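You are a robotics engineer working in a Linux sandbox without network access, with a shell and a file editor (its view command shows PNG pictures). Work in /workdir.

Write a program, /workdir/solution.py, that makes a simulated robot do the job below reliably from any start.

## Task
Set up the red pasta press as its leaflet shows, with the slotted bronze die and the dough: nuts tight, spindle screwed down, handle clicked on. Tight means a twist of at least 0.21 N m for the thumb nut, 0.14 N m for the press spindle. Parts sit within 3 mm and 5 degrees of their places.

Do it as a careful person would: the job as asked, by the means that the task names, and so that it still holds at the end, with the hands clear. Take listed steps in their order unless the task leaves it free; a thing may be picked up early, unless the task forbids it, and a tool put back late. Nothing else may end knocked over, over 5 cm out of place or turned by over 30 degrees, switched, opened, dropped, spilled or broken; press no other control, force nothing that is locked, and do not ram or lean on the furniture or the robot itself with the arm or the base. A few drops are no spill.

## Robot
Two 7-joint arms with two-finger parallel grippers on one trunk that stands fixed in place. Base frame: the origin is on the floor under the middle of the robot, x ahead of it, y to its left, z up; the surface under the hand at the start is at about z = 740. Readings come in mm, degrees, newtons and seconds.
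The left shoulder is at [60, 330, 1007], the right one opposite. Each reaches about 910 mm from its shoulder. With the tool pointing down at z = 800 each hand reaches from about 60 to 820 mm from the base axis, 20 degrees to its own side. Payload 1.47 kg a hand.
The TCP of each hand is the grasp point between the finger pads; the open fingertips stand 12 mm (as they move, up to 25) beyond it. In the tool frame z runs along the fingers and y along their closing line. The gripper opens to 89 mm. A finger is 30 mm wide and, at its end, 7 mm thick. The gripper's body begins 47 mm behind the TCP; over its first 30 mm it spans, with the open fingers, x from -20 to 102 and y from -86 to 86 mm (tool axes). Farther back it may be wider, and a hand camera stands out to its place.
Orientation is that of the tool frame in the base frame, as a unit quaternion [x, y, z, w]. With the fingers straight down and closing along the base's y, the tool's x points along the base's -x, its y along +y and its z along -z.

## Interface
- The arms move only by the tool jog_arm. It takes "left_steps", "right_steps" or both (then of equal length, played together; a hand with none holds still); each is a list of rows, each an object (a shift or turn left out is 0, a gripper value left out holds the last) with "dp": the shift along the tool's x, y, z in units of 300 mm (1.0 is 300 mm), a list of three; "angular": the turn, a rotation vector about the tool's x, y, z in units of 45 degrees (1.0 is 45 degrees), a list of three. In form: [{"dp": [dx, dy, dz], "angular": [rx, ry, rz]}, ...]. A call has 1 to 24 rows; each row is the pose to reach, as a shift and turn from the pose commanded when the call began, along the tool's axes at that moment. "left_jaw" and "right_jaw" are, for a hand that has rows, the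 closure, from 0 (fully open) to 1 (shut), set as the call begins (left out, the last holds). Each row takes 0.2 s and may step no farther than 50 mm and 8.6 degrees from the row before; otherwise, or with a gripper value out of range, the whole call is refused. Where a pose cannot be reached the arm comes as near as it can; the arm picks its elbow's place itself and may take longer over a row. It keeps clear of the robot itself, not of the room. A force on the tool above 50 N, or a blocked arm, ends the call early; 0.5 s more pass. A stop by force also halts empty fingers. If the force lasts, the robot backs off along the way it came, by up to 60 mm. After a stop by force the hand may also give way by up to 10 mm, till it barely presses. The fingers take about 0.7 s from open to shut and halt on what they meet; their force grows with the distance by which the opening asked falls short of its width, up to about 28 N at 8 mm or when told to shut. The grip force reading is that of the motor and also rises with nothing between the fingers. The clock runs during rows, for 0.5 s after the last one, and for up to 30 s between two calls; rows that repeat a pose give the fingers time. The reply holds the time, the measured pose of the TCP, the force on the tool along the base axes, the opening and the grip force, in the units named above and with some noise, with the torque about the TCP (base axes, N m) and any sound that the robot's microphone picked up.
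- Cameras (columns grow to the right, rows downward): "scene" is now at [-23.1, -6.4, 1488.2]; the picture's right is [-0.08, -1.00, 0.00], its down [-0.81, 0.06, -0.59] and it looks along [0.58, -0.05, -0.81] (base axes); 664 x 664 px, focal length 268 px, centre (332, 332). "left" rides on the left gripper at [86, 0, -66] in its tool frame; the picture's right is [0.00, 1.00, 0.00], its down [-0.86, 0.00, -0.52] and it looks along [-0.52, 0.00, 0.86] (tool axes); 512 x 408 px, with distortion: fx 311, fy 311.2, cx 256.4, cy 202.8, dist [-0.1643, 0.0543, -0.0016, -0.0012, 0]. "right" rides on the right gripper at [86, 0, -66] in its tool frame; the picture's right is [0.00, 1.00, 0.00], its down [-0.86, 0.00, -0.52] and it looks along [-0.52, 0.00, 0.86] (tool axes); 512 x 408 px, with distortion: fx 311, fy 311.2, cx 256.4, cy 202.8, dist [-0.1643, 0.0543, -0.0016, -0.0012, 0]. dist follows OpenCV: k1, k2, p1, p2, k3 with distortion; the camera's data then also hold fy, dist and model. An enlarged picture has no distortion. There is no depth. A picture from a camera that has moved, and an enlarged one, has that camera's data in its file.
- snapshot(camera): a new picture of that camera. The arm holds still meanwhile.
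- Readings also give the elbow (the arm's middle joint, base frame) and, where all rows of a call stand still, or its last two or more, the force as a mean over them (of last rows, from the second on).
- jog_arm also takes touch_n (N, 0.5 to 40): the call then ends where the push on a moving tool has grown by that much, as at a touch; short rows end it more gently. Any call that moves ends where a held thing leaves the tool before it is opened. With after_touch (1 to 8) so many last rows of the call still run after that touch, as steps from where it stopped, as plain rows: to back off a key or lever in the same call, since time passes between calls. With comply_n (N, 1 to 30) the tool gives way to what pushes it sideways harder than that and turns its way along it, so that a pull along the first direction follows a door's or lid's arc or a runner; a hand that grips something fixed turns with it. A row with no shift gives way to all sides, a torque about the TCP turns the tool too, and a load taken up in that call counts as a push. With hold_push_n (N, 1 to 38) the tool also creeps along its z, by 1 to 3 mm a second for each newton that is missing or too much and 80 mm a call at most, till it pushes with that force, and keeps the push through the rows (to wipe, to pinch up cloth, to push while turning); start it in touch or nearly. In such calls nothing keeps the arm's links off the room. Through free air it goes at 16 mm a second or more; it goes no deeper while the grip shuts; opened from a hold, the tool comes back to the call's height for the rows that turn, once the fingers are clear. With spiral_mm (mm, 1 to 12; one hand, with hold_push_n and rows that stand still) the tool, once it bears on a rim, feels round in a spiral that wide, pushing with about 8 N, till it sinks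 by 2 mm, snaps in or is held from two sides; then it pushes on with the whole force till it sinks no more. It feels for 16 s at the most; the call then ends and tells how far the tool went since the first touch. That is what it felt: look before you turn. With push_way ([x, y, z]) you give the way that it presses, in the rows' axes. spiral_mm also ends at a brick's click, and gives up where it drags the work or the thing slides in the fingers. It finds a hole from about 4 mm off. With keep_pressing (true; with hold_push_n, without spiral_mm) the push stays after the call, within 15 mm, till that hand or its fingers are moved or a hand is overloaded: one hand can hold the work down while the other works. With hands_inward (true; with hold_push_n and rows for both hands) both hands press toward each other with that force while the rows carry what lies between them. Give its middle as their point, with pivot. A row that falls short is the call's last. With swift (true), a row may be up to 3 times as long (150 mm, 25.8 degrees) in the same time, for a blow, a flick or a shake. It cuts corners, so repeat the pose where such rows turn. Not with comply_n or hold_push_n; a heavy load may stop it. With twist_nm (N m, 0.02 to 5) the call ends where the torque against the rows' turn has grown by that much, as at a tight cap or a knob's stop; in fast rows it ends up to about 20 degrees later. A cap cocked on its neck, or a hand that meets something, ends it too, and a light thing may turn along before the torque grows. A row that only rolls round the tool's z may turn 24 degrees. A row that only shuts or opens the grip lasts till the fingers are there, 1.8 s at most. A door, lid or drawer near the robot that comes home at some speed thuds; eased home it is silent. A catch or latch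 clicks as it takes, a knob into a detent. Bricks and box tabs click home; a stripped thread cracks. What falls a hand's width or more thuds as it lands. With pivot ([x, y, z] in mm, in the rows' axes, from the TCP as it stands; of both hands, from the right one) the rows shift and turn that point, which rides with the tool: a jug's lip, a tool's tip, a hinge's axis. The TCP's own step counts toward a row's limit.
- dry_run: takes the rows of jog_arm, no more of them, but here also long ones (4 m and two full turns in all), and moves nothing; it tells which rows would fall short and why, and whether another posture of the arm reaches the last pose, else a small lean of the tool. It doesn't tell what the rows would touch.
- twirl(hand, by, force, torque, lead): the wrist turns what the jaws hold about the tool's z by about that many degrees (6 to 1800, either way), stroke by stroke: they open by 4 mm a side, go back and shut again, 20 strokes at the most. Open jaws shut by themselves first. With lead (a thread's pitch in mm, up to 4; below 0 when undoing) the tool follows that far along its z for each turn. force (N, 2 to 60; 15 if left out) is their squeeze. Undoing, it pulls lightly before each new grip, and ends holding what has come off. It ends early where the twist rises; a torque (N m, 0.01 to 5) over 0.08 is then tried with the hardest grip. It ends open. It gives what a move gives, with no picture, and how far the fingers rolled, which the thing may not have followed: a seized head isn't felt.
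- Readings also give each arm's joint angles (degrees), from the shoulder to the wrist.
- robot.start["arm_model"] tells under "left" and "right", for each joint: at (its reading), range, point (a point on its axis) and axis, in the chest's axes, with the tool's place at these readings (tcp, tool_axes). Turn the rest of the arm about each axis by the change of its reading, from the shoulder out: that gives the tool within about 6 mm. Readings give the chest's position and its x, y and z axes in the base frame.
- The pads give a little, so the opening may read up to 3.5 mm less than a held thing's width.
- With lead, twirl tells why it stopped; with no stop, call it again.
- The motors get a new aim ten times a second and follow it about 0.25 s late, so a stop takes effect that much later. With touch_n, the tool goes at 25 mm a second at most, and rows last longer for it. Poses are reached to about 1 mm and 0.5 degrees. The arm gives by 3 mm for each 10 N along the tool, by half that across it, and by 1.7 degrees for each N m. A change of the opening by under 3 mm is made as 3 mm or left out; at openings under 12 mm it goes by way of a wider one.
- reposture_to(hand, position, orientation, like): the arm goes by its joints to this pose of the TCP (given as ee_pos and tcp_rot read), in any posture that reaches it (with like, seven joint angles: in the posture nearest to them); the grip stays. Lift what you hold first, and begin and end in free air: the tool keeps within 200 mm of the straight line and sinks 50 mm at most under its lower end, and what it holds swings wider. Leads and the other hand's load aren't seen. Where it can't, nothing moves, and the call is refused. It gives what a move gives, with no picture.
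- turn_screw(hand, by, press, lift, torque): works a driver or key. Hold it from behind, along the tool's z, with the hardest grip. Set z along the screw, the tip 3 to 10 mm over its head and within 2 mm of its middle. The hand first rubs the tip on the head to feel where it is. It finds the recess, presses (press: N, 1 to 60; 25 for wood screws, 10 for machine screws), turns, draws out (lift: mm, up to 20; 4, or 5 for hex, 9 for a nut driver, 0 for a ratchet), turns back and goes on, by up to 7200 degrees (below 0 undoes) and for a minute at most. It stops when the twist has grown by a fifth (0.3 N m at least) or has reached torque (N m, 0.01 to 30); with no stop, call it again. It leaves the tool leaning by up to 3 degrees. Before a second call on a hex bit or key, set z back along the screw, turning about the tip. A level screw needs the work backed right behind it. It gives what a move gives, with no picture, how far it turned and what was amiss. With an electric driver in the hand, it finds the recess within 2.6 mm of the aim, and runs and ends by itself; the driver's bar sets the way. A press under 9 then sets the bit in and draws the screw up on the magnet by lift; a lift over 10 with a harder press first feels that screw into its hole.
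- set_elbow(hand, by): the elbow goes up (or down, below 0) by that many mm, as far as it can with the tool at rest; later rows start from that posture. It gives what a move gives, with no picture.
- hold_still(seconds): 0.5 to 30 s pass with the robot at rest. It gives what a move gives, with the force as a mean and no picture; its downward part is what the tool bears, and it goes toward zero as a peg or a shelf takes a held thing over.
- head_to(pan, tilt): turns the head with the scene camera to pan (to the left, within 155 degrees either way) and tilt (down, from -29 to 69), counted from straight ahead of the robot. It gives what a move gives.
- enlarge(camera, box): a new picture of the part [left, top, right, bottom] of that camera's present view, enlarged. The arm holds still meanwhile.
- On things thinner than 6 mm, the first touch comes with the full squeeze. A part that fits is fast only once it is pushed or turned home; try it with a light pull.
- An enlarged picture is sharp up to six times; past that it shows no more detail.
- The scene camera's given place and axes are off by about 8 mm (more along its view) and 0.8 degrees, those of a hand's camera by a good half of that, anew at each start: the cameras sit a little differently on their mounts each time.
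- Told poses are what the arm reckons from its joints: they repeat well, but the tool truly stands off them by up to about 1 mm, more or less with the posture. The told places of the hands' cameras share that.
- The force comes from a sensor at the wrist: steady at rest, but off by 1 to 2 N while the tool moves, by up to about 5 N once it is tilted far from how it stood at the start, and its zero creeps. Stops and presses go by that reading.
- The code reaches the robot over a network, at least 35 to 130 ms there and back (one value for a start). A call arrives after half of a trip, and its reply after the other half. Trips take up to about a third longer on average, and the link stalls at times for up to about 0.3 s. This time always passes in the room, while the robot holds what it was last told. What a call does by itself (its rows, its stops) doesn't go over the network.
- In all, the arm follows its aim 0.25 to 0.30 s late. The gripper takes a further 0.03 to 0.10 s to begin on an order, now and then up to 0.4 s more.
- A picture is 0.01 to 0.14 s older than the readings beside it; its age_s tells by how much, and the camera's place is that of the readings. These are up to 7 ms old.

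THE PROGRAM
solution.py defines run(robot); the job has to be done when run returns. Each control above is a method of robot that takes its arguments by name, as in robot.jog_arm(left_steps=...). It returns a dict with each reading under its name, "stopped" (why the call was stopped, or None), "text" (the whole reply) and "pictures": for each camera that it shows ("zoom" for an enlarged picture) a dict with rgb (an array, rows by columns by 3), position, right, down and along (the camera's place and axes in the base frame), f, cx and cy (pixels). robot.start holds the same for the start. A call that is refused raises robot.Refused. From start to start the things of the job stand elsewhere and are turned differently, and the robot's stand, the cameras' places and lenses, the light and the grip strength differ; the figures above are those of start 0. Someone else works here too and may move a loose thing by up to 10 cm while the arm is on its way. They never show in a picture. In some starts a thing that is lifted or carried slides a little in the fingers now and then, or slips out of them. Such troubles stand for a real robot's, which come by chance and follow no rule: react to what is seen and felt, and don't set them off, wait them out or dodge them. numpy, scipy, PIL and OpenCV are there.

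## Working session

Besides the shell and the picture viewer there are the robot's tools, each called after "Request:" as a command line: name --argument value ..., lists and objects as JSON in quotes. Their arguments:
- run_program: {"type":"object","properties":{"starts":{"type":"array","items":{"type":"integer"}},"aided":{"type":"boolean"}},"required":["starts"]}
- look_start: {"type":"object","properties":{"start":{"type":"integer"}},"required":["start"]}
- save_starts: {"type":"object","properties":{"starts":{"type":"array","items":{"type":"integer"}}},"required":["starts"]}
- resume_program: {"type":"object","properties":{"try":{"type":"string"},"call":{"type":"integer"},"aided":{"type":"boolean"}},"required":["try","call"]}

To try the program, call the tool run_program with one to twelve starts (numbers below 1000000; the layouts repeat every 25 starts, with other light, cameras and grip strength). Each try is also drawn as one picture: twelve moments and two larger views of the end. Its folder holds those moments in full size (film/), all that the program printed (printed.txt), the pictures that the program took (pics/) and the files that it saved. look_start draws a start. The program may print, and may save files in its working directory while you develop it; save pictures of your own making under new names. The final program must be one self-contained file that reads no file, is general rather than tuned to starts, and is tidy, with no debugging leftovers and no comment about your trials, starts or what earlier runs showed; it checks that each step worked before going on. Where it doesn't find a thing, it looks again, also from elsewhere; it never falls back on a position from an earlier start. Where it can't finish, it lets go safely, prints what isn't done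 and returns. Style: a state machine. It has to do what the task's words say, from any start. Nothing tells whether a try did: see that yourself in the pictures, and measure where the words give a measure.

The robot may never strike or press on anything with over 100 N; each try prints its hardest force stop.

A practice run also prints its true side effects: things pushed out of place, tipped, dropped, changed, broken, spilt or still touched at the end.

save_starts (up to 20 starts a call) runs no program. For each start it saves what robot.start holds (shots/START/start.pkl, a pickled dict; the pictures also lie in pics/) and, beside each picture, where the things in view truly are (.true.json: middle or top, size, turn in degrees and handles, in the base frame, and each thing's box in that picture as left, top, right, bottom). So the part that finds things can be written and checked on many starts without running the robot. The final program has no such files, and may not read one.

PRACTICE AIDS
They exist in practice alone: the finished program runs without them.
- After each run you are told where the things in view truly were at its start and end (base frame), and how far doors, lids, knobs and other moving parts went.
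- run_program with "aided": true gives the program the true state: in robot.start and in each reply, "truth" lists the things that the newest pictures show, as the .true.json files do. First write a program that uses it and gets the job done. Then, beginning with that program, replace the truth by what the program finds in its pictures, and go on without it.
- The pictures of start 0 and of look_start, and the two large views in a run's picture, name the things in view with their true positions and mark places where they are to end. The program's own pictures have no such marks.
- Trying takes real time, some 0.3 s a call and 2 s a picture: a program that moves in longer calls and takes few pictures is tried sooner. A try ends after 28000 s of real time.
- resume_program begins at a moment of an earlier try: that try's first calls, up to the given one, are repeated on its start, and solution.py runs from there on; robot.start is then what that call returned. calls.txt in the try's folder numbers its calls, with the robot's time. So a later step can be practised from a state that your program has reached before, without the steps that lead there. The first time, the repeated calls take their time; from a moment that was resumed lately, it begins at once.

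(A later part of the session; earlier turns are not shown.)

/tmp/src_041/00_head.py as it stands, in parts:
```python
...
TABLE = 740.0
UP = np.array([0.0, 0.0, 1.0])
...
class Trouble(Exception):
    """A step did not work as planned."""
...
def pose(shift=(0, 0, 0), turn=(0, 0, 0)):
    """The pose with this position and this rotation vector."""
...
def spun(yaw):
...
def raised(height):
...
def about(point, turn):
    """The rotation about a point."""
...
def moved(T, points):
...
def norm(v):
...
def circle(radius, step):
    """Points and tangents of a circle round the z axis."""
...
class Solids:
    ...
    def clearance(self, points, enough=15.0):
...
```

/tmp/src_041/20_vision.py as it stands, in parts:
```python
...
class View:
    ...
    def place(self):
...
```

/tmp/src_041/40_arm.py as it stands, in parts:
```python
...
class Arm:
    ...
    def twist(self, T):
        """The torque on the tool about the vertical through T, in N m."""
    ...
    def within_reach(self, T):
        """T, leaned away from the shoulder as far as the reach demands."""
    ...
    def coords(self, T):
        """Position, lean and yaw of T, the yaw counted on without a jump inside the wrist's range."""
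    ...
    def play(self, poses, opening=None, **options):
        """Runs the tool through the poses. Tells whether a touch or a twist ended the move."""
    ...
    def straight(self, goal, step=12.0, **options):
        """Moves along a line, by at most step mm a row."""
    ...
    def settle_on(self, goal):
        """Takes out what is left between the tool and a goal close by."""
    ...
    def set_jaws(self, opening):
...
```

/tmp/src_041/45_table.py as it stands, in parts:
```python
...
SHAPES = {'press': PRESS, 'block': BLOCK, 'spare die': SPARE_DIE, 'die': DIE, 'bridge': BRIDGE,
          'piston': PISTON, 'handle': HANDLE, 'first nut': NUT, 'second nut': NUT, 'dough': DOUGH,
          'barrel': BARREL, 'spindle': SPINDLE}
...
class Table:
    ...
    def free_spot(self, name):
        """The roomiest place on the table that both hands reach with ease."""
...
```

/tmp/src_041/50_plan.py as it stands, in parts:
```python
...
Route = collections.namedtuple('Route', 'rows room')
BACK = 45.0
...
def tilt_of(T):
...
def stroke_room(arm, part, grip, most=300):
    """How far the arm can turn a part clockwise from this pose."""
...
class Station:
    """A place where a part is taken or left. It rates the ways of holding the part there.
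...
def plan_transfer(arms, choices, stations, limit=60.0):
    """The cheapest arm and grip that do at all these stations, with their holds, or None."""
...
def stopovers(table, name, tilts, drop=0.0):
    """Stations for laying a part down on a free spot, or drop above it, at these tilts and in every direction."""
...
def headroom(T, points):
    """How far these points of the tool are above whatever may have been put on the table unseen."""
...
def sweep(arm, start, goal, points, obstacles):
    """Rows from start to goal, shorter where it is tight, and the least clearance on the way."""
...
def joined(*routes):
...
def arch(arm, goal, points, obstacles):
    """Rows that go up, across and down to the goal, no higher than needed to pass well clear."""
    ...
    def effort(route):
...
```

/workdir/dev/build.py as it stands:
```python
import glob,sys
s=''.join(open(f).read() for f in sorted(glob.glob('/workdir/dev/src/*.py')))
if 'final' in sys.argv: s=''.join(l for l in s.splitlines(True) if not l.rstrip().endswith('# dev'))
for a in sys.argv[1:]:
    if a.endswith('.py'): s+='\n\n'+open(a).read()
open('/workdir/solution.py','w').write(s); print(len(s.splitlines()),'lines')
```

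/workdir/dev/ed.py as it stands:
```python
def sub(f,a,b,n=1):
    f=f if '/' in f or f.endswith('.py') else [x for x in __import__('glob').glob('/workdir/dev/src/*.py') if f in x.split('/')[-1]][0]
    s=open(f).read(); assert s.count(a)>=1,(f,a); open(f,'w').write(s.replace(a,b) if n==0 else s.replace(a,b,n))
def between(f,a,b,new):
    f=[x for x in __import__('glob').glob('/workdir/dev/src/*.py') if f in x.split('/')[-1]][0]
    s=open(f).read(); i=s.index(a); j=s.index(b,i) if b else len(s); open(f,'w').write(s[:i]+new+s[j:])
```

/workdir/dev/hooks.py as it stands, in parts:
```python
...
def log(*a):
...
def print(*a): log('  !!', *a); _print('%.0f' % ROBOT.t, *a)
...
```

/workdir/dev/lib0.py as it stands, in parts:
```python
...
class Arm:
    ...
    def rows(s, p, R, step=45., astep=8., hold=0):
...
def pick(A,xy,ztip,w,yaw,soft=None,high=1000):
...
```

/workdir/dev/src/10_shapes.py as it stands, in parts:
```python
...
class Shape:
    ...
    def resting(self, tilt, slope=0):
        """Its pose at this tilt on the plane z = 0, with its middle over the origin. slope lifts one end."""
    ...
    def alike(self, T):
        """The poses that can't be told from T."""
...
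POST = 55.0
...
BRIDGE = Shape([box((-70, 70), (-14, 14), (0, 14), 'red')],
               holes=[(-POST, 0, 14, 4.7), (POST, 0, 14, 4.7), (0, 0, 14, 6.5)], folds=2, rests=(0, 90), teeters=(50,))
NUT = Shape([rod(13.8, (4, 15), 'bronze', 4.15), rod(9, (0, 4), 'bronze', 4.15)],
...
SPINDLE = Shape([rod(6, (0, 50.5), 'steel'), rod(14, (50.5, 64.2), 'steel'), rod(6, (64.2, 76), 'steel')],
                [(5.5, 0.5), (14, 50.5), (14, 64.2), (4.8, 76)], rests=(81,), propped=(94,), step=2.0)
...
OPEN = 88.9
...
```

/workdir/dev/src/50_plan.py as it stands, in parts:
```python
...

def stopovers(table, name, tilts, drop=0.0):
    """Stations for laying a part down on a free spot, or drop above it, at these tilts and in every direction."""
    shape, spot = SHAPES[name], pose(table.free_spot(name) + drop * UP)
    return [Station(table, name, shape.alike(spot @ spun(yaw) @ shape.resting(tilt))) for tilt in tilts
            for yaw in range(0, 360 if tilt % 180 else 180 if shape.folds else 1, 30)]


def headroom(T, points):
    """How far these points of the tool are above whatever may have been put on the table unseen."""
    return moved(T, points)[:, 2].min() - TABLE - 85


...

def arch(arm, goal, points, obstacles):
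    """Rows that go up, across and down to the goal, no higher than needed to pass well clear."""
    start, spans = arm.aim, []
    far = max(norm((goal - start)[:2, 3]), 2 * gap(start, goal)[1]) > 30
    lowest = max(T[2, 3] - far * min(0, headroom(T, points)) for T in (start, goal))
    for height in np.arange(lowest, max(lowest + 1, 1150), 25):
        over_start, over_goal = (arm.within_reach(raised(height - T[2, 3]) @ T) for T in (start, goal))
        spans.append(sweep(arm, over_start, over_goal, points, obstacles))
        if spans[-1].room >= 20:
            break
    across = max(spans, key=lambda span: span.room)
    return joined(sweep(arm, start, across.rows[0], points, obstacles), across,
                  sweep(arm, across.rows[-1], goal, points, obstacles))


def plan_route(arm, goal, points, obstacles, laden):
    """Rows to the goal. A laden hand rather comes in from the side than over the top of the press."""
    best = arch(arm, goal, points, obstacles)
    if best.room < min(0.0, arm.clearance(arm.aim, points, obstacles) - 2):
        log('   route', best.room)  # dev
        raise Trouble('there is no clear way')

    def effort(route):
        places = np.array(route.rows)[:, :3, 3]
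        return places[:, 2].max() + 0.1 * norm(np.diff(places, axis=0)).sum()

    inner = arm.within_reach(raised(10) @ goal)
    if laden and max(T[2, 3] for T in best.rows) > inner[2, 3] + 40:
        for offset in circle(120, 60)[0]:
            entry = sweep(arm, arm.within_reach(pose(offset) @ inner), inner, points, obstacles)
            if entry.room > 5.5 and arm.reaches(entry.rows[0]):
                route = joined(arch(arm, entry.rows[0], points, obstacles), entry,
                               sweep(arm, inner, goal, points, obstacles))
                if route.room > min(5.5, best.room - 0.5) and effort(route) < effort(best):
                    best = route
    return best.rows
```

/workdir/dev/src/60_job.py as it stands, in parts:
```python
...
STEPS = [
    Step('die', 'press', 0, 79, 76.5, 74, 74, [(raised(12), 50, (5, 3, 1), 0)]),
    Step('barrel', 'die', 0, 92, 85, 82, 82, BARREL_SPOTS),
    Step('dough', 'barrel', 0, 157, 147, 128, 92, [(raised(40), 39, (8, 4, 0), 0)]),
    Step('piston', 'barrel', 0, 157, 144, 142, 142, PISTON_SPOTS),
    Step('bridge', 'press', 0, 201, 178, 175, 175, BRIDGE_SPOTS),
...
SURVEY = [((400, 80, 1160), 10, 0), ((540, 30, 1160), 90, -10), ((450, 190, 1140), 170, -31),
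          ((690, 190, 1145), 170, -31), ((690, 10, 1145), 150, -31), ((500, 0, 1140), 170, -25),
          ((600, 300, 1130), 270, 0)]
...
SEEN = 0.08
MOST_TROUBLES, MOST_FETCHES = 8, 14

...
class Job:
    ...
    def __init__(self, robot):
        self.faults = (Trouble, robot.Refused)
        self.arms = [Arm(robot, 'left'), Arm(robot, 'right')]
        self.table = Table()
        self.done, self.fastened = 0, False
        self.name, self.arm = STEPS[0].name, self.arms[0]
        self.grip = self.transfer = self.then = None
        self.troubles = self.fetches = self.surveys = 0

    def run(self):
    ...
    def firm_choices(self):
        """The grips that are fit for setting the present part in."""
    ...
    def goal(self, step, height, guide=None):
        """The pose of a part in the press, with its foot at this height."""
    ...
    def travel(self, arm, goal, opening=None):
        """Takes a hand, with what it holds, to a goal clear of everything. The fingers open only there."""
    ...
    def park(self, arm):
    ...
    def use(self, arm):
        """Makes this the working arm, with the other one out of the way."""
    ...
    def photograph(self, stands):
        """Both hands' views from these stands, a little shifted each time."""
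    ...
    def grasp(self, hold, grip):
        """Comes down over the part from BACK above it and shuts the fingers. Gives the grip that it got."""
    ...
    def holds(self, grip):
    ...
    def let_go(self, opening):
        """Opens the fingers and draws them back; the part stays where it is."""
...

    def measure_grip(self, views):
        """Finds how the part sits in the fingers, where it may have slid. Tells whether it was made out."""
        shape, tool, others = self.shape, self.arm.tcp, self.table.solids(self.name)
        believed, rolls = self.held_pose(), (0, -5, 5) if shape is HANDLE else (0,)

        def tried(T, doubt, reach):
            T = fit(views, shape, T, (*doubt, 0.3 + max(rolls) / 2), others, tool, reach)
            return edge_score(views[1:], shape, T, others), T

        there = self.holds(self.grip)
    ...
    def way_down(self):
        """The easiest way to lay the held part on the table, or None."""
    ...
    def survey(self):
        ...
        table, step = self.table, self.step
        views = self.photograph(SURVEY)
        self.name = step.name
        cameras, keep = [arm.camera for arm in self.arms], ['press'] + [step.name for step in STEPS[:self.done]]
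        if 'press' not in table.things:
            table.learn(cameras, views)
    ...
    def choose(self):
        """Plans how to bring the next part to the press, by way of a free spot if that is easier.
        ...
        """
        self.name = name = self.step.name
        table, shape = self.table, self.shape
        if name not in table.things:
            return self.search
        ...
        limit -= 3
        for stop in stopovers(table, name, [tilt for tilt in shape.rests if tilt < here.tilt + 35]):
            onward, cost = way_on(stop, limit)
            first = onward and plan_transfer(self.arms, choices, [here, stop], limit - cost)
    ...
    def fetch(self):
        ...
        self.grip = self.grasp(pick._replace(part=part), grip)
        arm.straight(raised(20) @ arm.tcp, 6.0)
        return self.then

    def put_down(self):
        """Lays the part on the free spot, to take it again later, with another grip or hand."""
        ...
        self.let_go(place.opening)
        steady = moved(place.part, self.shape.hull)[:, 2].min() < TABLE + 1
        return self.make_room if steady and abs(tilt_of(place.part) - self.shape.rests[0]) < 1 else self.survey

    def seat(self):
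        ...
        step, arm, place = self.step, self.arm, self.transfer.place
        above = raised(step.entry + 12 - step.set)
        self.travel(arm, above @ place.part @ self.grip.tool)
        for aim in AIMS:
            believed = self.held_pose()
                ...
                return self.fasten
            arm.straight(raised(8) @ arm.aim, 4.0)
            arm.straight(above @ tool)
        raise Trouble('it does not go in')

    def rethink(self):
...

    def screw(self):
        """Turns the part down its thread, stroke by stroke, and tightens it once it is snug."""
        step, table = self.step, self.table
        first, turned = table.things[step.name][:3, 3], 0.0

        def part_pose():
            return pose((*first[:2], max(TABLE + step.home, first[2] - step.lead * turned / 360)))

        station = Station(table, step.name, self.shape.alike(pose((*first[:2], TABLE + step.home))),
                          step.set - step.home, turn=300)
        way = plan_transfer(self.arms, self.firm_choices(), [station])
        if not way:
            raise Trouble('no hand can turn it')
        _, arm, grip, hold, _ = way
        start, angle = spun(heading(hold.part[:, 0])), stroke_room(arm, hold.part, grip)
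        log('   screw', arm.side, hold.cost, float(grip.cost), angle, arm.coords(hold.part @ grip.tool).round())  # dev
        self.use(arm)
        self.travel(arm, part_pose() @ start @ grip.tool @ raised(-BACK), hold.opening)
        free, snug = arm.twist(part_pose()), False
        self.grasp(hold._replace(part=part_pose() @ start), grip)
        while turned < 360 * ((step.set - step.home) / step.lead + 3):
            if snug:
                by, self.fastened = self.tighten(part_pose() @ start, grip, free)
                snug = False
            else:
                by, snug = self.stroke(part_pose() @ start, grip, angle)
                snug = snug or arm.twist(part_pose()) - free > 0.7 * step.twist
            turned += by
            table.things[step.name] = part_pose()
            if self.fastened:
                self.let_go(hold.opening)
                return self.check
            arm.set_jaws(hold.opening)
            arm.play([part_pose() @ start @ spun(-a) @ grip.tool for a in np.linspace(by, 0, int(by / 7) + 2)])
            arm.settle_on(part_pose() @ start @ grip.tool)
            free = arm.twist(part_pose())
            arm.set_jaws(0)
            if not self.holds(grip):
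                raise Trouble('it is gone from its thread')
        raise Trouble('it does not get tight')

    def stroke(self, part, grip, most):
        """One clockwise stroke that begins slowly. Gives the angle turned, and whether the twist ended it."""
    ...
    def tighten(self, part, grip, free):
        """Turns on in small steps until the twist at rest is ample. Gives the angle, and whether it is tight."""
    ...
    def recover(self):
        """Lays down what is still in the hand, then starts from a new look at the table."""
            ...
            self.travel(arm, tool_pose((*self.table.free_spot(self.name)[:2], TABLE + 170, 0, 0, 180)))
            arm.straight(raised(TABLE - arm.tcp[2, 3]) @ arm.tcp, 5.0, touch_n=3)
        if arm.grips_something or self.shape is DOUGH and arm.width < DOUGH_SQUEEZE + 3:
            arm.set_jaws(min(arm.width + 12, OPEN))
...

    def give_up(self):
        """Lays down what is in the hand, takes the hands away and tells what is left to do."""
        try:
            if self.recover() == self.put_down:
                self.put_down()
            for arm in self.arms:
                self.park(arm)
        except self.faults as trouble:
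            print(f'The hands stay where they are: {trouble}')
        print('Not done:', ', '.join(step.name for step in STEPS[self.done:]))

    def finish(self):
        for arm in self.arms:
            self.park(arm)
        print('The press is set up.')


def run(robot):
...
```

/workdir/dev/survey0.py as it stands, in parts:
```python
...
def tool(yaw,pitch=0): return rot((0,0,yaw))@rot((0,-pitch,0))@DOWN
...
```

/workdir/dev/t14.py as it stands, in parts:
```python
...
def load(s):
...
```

```bash
cd /workdir/dev; export OMP_NUM_THREADS=1; cp -r src /tmp/src_043; python3 - <<'E'
from ed import *
sub('shapes',"""               holes=[(-POST, 0, 14, 4.7), (POST, 0, 14, 4.7), (0, 0, 14, 6.5)], folds=2, rests=(0, 90), teeters=(50,))""",
"""               holes=[(x, 0, z, radius) for x, radius in ((-POST, 4.7), (0, 6.5), (POST, 4.7)) for z in (0, 14)],
               folds=2, rests=(0, 90), teeters=(50,))""")
# planning
between('plan','def stopovers(','def headroom(','''def stopovers(table, name, tilts, drop=0.0, slope=0):
    """Stations for laying a part down on a free spot, or drop above it, at these tilts and in every direction."""
    shape, spot = SHAPES[name], pose(table.free_spot(name) + drop * UP)
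    return [Station(table, name, shape.alike(spot @ spun(yaw) @ shape.resting(tilt, slope))) for tilt in tilts
            for yaw in range(0, 360 if tilt % 180 or slope else 180 if shape.folds else 1, 30)]


''')
sub('plan','''def arch(arm, goal, points, obstacles):
    """Rows that go up, across and down to the goal, no higher than needed to pass well clear."""
    start, spans = arm.aim, []
''','''def arch(arm, start, goal, points, obstacles):
    """Rows that go up, across and down to the goal, no higher than needed to pass well clear."""
    spans = []
''')
between('plan','def plan_route(','    def effort(','''def way_out(arm, points, obstacles):
    """Rows to a place from which the hand can go up: none, unless something overhangs it or its load."""
    start = arm.aim

    def room_above(T):
        return min(arm.clearance(arm.within_reach(raised(up) @ T), points, obstacles) for up in range(0, 101, 5))

    best, least = Route([start], room_above(start)), min(0.0, arm.clearance(start, points, obstacles))
    if best.room < least - 0.5:
        for offset in np.vstack([circle(radius, radius / 2)[0] for radius in (15, 30, 50)]):
            aside = sweep(arm, start, arm.within_reach(pose(offset) @ start), points, obstacles)
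            room = min(room_above(aside.rows[-1]), 8.0)
            if aside.room >= least and room > best.room + 0.5:
                best = Route(aside.rows, room)
    return best.rows


def plan_route(arm, goal, points, obstacles, laden):
    """Rows to the goal. A laden hand rather comes in from the side than over the top of the press."""
    *first, start = way_out(arm, points, obstacles) if norm((goal - arm.aim)[:2, 3]) > 30 else [arm.aim]
    best = arch(arm, start, goal, points, obstacles)
    if first: log('   way out', (start - arm.aim)[:3, 3], best.room)  # dev
    if best.room < min(0.0, arm.clearance(arm.aim, points, obstacles) - 2):
        log('   route', best.room)  # dev
        raise Trouble('there is no clear way')

''')
sub('plan',"route = joined(arch(arm, entry.rows[0], points, obstacles), entry,","route = joined(arch(arm, start, entry.rows[0], points, obstacles), entry,")
sub('plan',"""                    best = route
    return best.rows""","""                    best = route
    return first + best.rows""")
# job
sub('job',"MOST_TROUBLES, MOST_FETCHES = 8, 14","MOST_TROUBLES, MOST_FETCHES, MOST_UNDOINGS = 8, 14, 9")
sub('job',"""        self.troubles = self.fetches = self.surveys = 0
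""","""        self.troubles = self.fetches = self.surveys = self.undoings = 0
        # The bridge's faces look alike, but its thread takes the spindle from one side only.
        self.bridge_tumbled = self.bridge_upside_down = False
""")
sub('job',"""        views = self.photograph(SURVEY)
        self.name = step.name
""","""        views = self.photograph(SURVEY)
        self.bridge_tumbled = self.bridge_tumbled or self.shape is BRIDGE
        self.name = step.name
""")
sub('job',"""        self.name = name = self.step.name
        table, shape = self.table, self.shape
""","""        if self.bridge_upside_down and self.step.name != 'bridge':
            return self.take_apart
        self.name = name = self.step.name
        table, shape = self.table, self.shape
""")
sub('job',"""        for stop in stopovers(table, name, [tilt for tilt in shape.rests if tilt < here.tilt + 35]):
""","""        stops = stopovers(table, name, [tilt for tilt in shape.rests if tilt < here.tilt + 35])
        if shape is BRIDGE and here.tilt > 175:
            stops = stopovers(table, name, [0], slope=90)
        for stop in stops:
""")
sub('job',"        arm.straight(raised(20) @ arm.tcp, 6.0)\n","        arm.straight(arm.within_reach(raised(30) @ arm.tcp), 6.0)\n")
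sub('job',"""        steady = moved(place.part, self.shape.hull)[:, 2].min() < TABLE + 1
        return self.make_room if steady and abs(tilt_of(place.part) - self.shape.rests[0]) < 1 else self.survey
""","""        heights = moved(place.part, self.shape.hull)[:, 2] - TABLE
        if self.shape is BRIDGE and heights.max() > 100:  # It stands on its end, halfway turned over.
            return self.choose
        steady = heights.min() < 1 and abs(tilt_of(place.part) - self.shape.rests[0]) < 1
        return self.make_room if steady else self.survey
""")
sub('job',"""        above = raised(step.entry + 12 - step.set)
""","""        above, self.bridge_upside_down = raised(step.entry + 12 - step.set), False
""")
sub('job',"""            arm.straight(raised(8) @ arm.aim, 4.0)
            arm.straight(above @ tool)
        raise Trouble('it does not go in')
""","""            sank = arm.tcp[2, 3] < tool[2, 3] - 0.5
            arm.straight(raised(8) @ arm.aim, 4.0)
            arm.straight(above @ tool)
            if sank and suspect:
                break
        self.bridge_upside_down = suspect
        raise Trouble('the bridge seems to be upside down' if suspect else 'it does not go in')
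""")
sub('job',"""        self.travel(arm, above @ place.part @ self.grip.tool)
""","""        suspect = self.shape is SPINDLE and self.bridge_tumbled
        self.travel(arm, above @ place.part @ self.grip.tool)
""")
between('job','    def screw(self):','    def stroke(self','''    def screw(self):
        """Turns the part down its thread, stroke by stroke, and tightens it once it is snug."""
        step, table = self.step, self.table
        first, turned = table.things[step.name][:3, 3], 0.0
        grip, hold, angle = self.plan_strokes()

        def part_pose():
            return raised(max(0.0, first[2] - step.lead * turned / 360 - hold.part[2, 3])) @ hold.part

        arm = self.arm
        self.travel(arm, part_pose() @ grip.tool @ raised(-BACK), hold.opening)
        free, snug = arm.twist(part_pose()), False
        self.grasp(hold._replace(part=part_pose()), grip)
        while turned < 360 * ((step.set - step.home) / step.lead + 3):
            if snug:
                by, self.fastened = self.tighten(part_pose(), grip, free)
                snug = False
            else:
                by, snug = self.stroke(part_pose(), grip, angle)
                snug = snug or arm.twist(part_pose()) - free > 0.7 * step.twist
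            turned += by
            table.things[step.name] = part_pose()
            if self.fastened:
                self.let_go(hold.opening)
                return self.check
            free = self.regrip(part_pose(), grip, hold.opening, by)
        raise Trouble('it does not get tight')

    def take_apart(self):
        """Goes back by a step, down to the bridge, which is then turned over."""
        self.undoings += 1
        if self.undoings > MOST_UNDOINGS:
            return self.give_up
        self.done, self.troubles, self.fetches = self.done - 1, 0, 0
        self.name = self.step.name
        if self.step.lead:
            return self.unscrew
        self.table.things['bridge'] = self.table.things['bridge'] @ about(BRIDGE.middle, (180, 0, 0))
        return self.choose

    def unscrew(self):
        """Turns a nut back, stroke by stroke, until a light pull takes it off its post."""
        step = self.step
        grip, hold, angle = self.plan_strokes()
        arm, part = self.arm, hold.part @ spun(-angle)
        self.travel(arm, part @ grip.tool @ raised(-BACK), hold.opening)
        self.grasp(hold._replace(part=part), grip)
        while part[2, 3] < TABLE + step.entry + 3:
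            arm.play([raised(step.lead * a / 360) @ part @ spun(a) @ grip.tool
                      for a in np.r_[2, 4, np.linspace(8, angle, angle // 7 + 1)]])
            part = raised(step.lead * angle / 360) @ part
            log('   undo', part[2, 3] - TABLE, arm.force, arm.torque, arm.heard)  # dev
            if part[2, 3] > TABLE + step.set and not arm.straight(raised(12) @ arm.tcp, 2.0, touch_n=6):
                self.grip = grip
                self.transfer = self.way_down()
                return self.put_down if self.transfer else self.recover
            self.regrip(part, grip, hold.opening, -angle)
        raise Trouble('it does not come off')

    def plan_strokes(self):
        """Picks the hand for turning the part. Gives the grip, the hold at home, and the angle of a stroke."""
        step = self.step
        home = pose((*self.table.things[step.name][:2, 3], TABLE + step.home))
        station = Station(self.table, step.name, self.shape.alike(home), step.set - step.home, turn=300)
        way = plan_transfer(self.arms, self.firm_choices(), [station])
        if not way:
            raise Trouble('no hand can turn it')
        self.use(way.arm)
        log('   screw', way.arm.side, way.pick.cost, float(way.grip.cost), stroke_room(way.arm, way.pick.part, way.grip), way.arm.coords(way.pick.part @ way.grip.tool).round())  # dev
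        return way.grip, way.pick, stroke_room(way.arm, way.pick.part, way.grip)

    def regrip(self, part, grip, opening, back):
        """Opens the fingers, turns them back by this angle and shuts them again. Gives the twist read while free."""
        arm = self.arm
        arm.set_jaws(opening)
        arm.play([part @ spun(-a) @ grip.tool for a in np.linspace(back, 0, int(abs(back) / 7) + 2)])
        arm.settle_on(part @ grip.tool)
        free = arm.twist(part)
        arm.set_jaws(0)
        if not self.holds(grip):
            raise Trouble('it is gone from its thread')
        return free

''')
between('job','    def give_up(self):','    def finish(self):','''    def give_up(self):
        """Lays down what is in the hand, takes the hands away and tells what is left to do."""
        try:
            if self.recover() == self.put_down:
                self.put_down()
        except self.faults as trouble:
            print(f'{self.name}: {trouble}')
        try:
            if self.grip:
                self.set_down_below()
            for arm in self.arms:
                self.park(arm)
        except self.faults as trouble:
            print(f'The hands stay where they are: {trouble}')
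        print('Not done:', ', '.join(step.name for step in STEPS[self.done:]))

''')
sub('job',"""            arm.straight(raised(TABLE - arm.tcp[2, 3]) @ arm.tcp, 5.0, touch_n=3)
""","""            self.set_down_below()
""")
sub('job',"""    def measure_grip(self, views):""",'''    def set_down_below(self):
        """Lowers the held part until it touches something, and lets it go there."""
        arm = self.arm
        arm.straight(raised(TABLE - arm.tcp[2, 3]) @ arm.tcp, 5.0, touch_n=3)
        self.let_go(min(arm.width + 12, OPEN))

    def measure_grip(self, views):''')
E
python3 build.py hooks.py; cat > t91.py <<'E'
from t14 import *
import io,contextlib
for s in (0,2,4,5):
    J=load(s); T=J.table
    for st in STEPS[:7]: T.things[st.name]=J.goal(st,st.home)
    J.done=5; J.bridge_upside_down=True
    for n in ('spindle','second nut','first nut'): T.things[n]=pose(T.free_spot(n))@SHAPES[n].resting(SHAPES[n].rests[0])
    print('==',s); t0=time.time(); st=J.choose
    try:
        while st!=J.fetch: st=st()
        T.things['bridge']=J.transfer.place.part; print(T.things['bridge'][:3].round(2).tolist())
        J.choose()
    except Trouble as e: print('TROUBLE',e)
    print('  %.0fs'%(time.time()-t0),flush=True)
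E
timeout 500 python3 t91.py | cut -c1-220
```

```text
2060 lines
== 0
   plan bridge right put_down cost 0.0 2.95 3.53 w 28 44 44 [639.0, 27.0, 937.0, 40.0, 0.0, 270.0] [502.0, 101.0, 823.0, -43.0, -25.0, 300.0]
[[0.0, 0.87, 0.5, 506.5], [-0.0, 0.5, -0.87, 94.06], [-1.0, 0.0, 0.0, 810.0]]
   plan bridge left seat cost 0.83 4.37 3.33 w 28 44 44 [517.0, 76.0, 844.0, 39.0, 23.0, 120.0] [639.0, 74.0, 936.0, -45.0, -0.0, 90.0]
  10s
== 2
   plan bridge right put_down cost 0.0 6.49 2.42 w 28 44 44 [640.0, 75.0, 933.0, 55.0, -0.0, 270.0] [350.0, 113.0, 826.0, -35.0, 0.0, 270.0]
[[-0.0, 1.0, -0.0, 350.0], [-0.0, -0.0, -1.0, 109.0], [-1.0, 0.0, 0.0, 810.0]]
   plan bridge left seat cost 1.33 3.09 3.34 w 28 44 44 [350.0, 87.0, 845.0, 45.0, -0.0, 90.0] [640.0, 127.0, 937.0, -45.0, 0.0, 90.0]
  6s
== 4
   plan bridge right put_down cost 0.0 2.96 3.53 w 28 44 44 [691.0, -22.0, 937.0, 40.0, 0.0, 270.0] [522.0, 87.0, 823.0, -43.0, -25.0, 300.0]
[[0.0, 0.87, 0.5, 526.5], [-0.0, 0.5, -0.87, 80.06], [-1.0, 0.0, 0.0, 810.0]]
   plan bridge right seat cost 0.0 3.21 3.3 w 28 44 44 [537.0, 62.0, 824.0, 39.0, 23.0, 120.0] [691.0, -24.0, 936.0, 45.0, 0.0, 270.0]
  8s
== 5
   plan bridge left put_down cost 0.0 2.95 3.53 w 28 44 44 [640.0, -46.0, 937.0, -40.0, -0.0, 90.0] [502.0, -101.0, 823.0, 43.0, -25.0, 60.0]
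[[0.0, -0.87, 0.5, 506.5], [0.0, 0.5, 0.87, -94.06], [-1.0, 0.0, 0.0, 810.0]]
   plan bridge right seat cost 0.83 4.08 3.33 w 28 44 44 [517.0, -76.0, 844.0, -39.0, 23.0, 240.0] [640.0, -92.0, 936.0, 45.0, 0.0, 270.0]
  9s
```

```bash
cd /workdir/dev; wc -l src/*; cat hooks.py; cat build.py
```

```text
   211 src/00_head.py
   195 src/10_shapes.py
   263 src/20_vision.py
   141 src/30_search.py
   172 src/40_arm.py
   157 src/45_table.py
   204 src/50_plan.py
   687 src/60_job.py
  2030 total
import pickle, zlib, traceback
MOST_TROUBLES = 6
REC, _fit = [], fit
def _sol(ss): return [(s.place, s.half, s.colour, s.is_round, s.bore) for s in ss]
def fit(views, shape, T, doubt, others=(), axes=np.eye(4), reach=4.0):
    out = _fit(views, shape, T, doubt, others, axes, reach)
    if len(views) <= 3 and shape in SHAPES.values():
        REC.append(dict(state=traceback.extract_stack()[-2].name.replace('tried', 'measure_grip'), name=[k for k, v in SHAPES.items() if v is shape][0], T=T, out=out,
            doubt=doubt, others=_sol(others), axes=axes, reach=reach, t=ROBOT.t,
            views=[(zlib.crc32(np.ascontiguousarray(v.rgb).tobytes()), np.r_[v.camera.shift, v.camera.turn], v.camera.cast, v.tool, v.width) for v in views]))
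    return out
class Spy:
    def __init__(self, robot): self.robot, self.start, self.Refused, self.n, self.t = robot, robot.start, robot.Refused, 0, 0
    def __getattr__(self, name):
        def call(**k):
            self.n += 1; r = getattr(self.robot, name)(**k); self.t = r.get('t', self.t); return r
        return call
_out = open('log.txt', 'w')
def log(*a):
    _out.write(' '.join(str(np.round(np.asarray(x, float), 2).tolist() if isinstance(x, (np.ndarray, float, np.floating)) else x) for x in a) + ('' if str(a[0]).startswith(' ') else f'  [call {ROBOT.n}]') + '\n'); _out.flush()
_print = print
def print(*a): log('  !!', *a); _print('%.0f' % ROBOT.t, *a)
def run(robot):
    global ROBOT
    ROBOT = Spy(robot); ROBOT.start.setdefault('chest position', (0.1, -0.1, 1007.2))
    try: Job(ROBOT).run()
    except Exception: log('  !! CRASH', traceback.format_exc()); _print('CRASH (see log.txt)')
    finally: pickle.dump(REC, open('rec.pkl', 'wb'))
import glob,sys
s=''.join(open(f).read() for f in sorted(glob.glob('/workdir/dev/src/*.py')))
if 'final' in sys.argv: s=''.join(l for l in s.splitlines(True) if not l.rstrip().endswith('# dev'))
for a in sys.argv[1:]:
    if a.endswith('.py'): s+='\n\n'+open(a).read()
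open('/workdir/solution.py','w').write(s); print(len(s.splitlines()),'lines')
```

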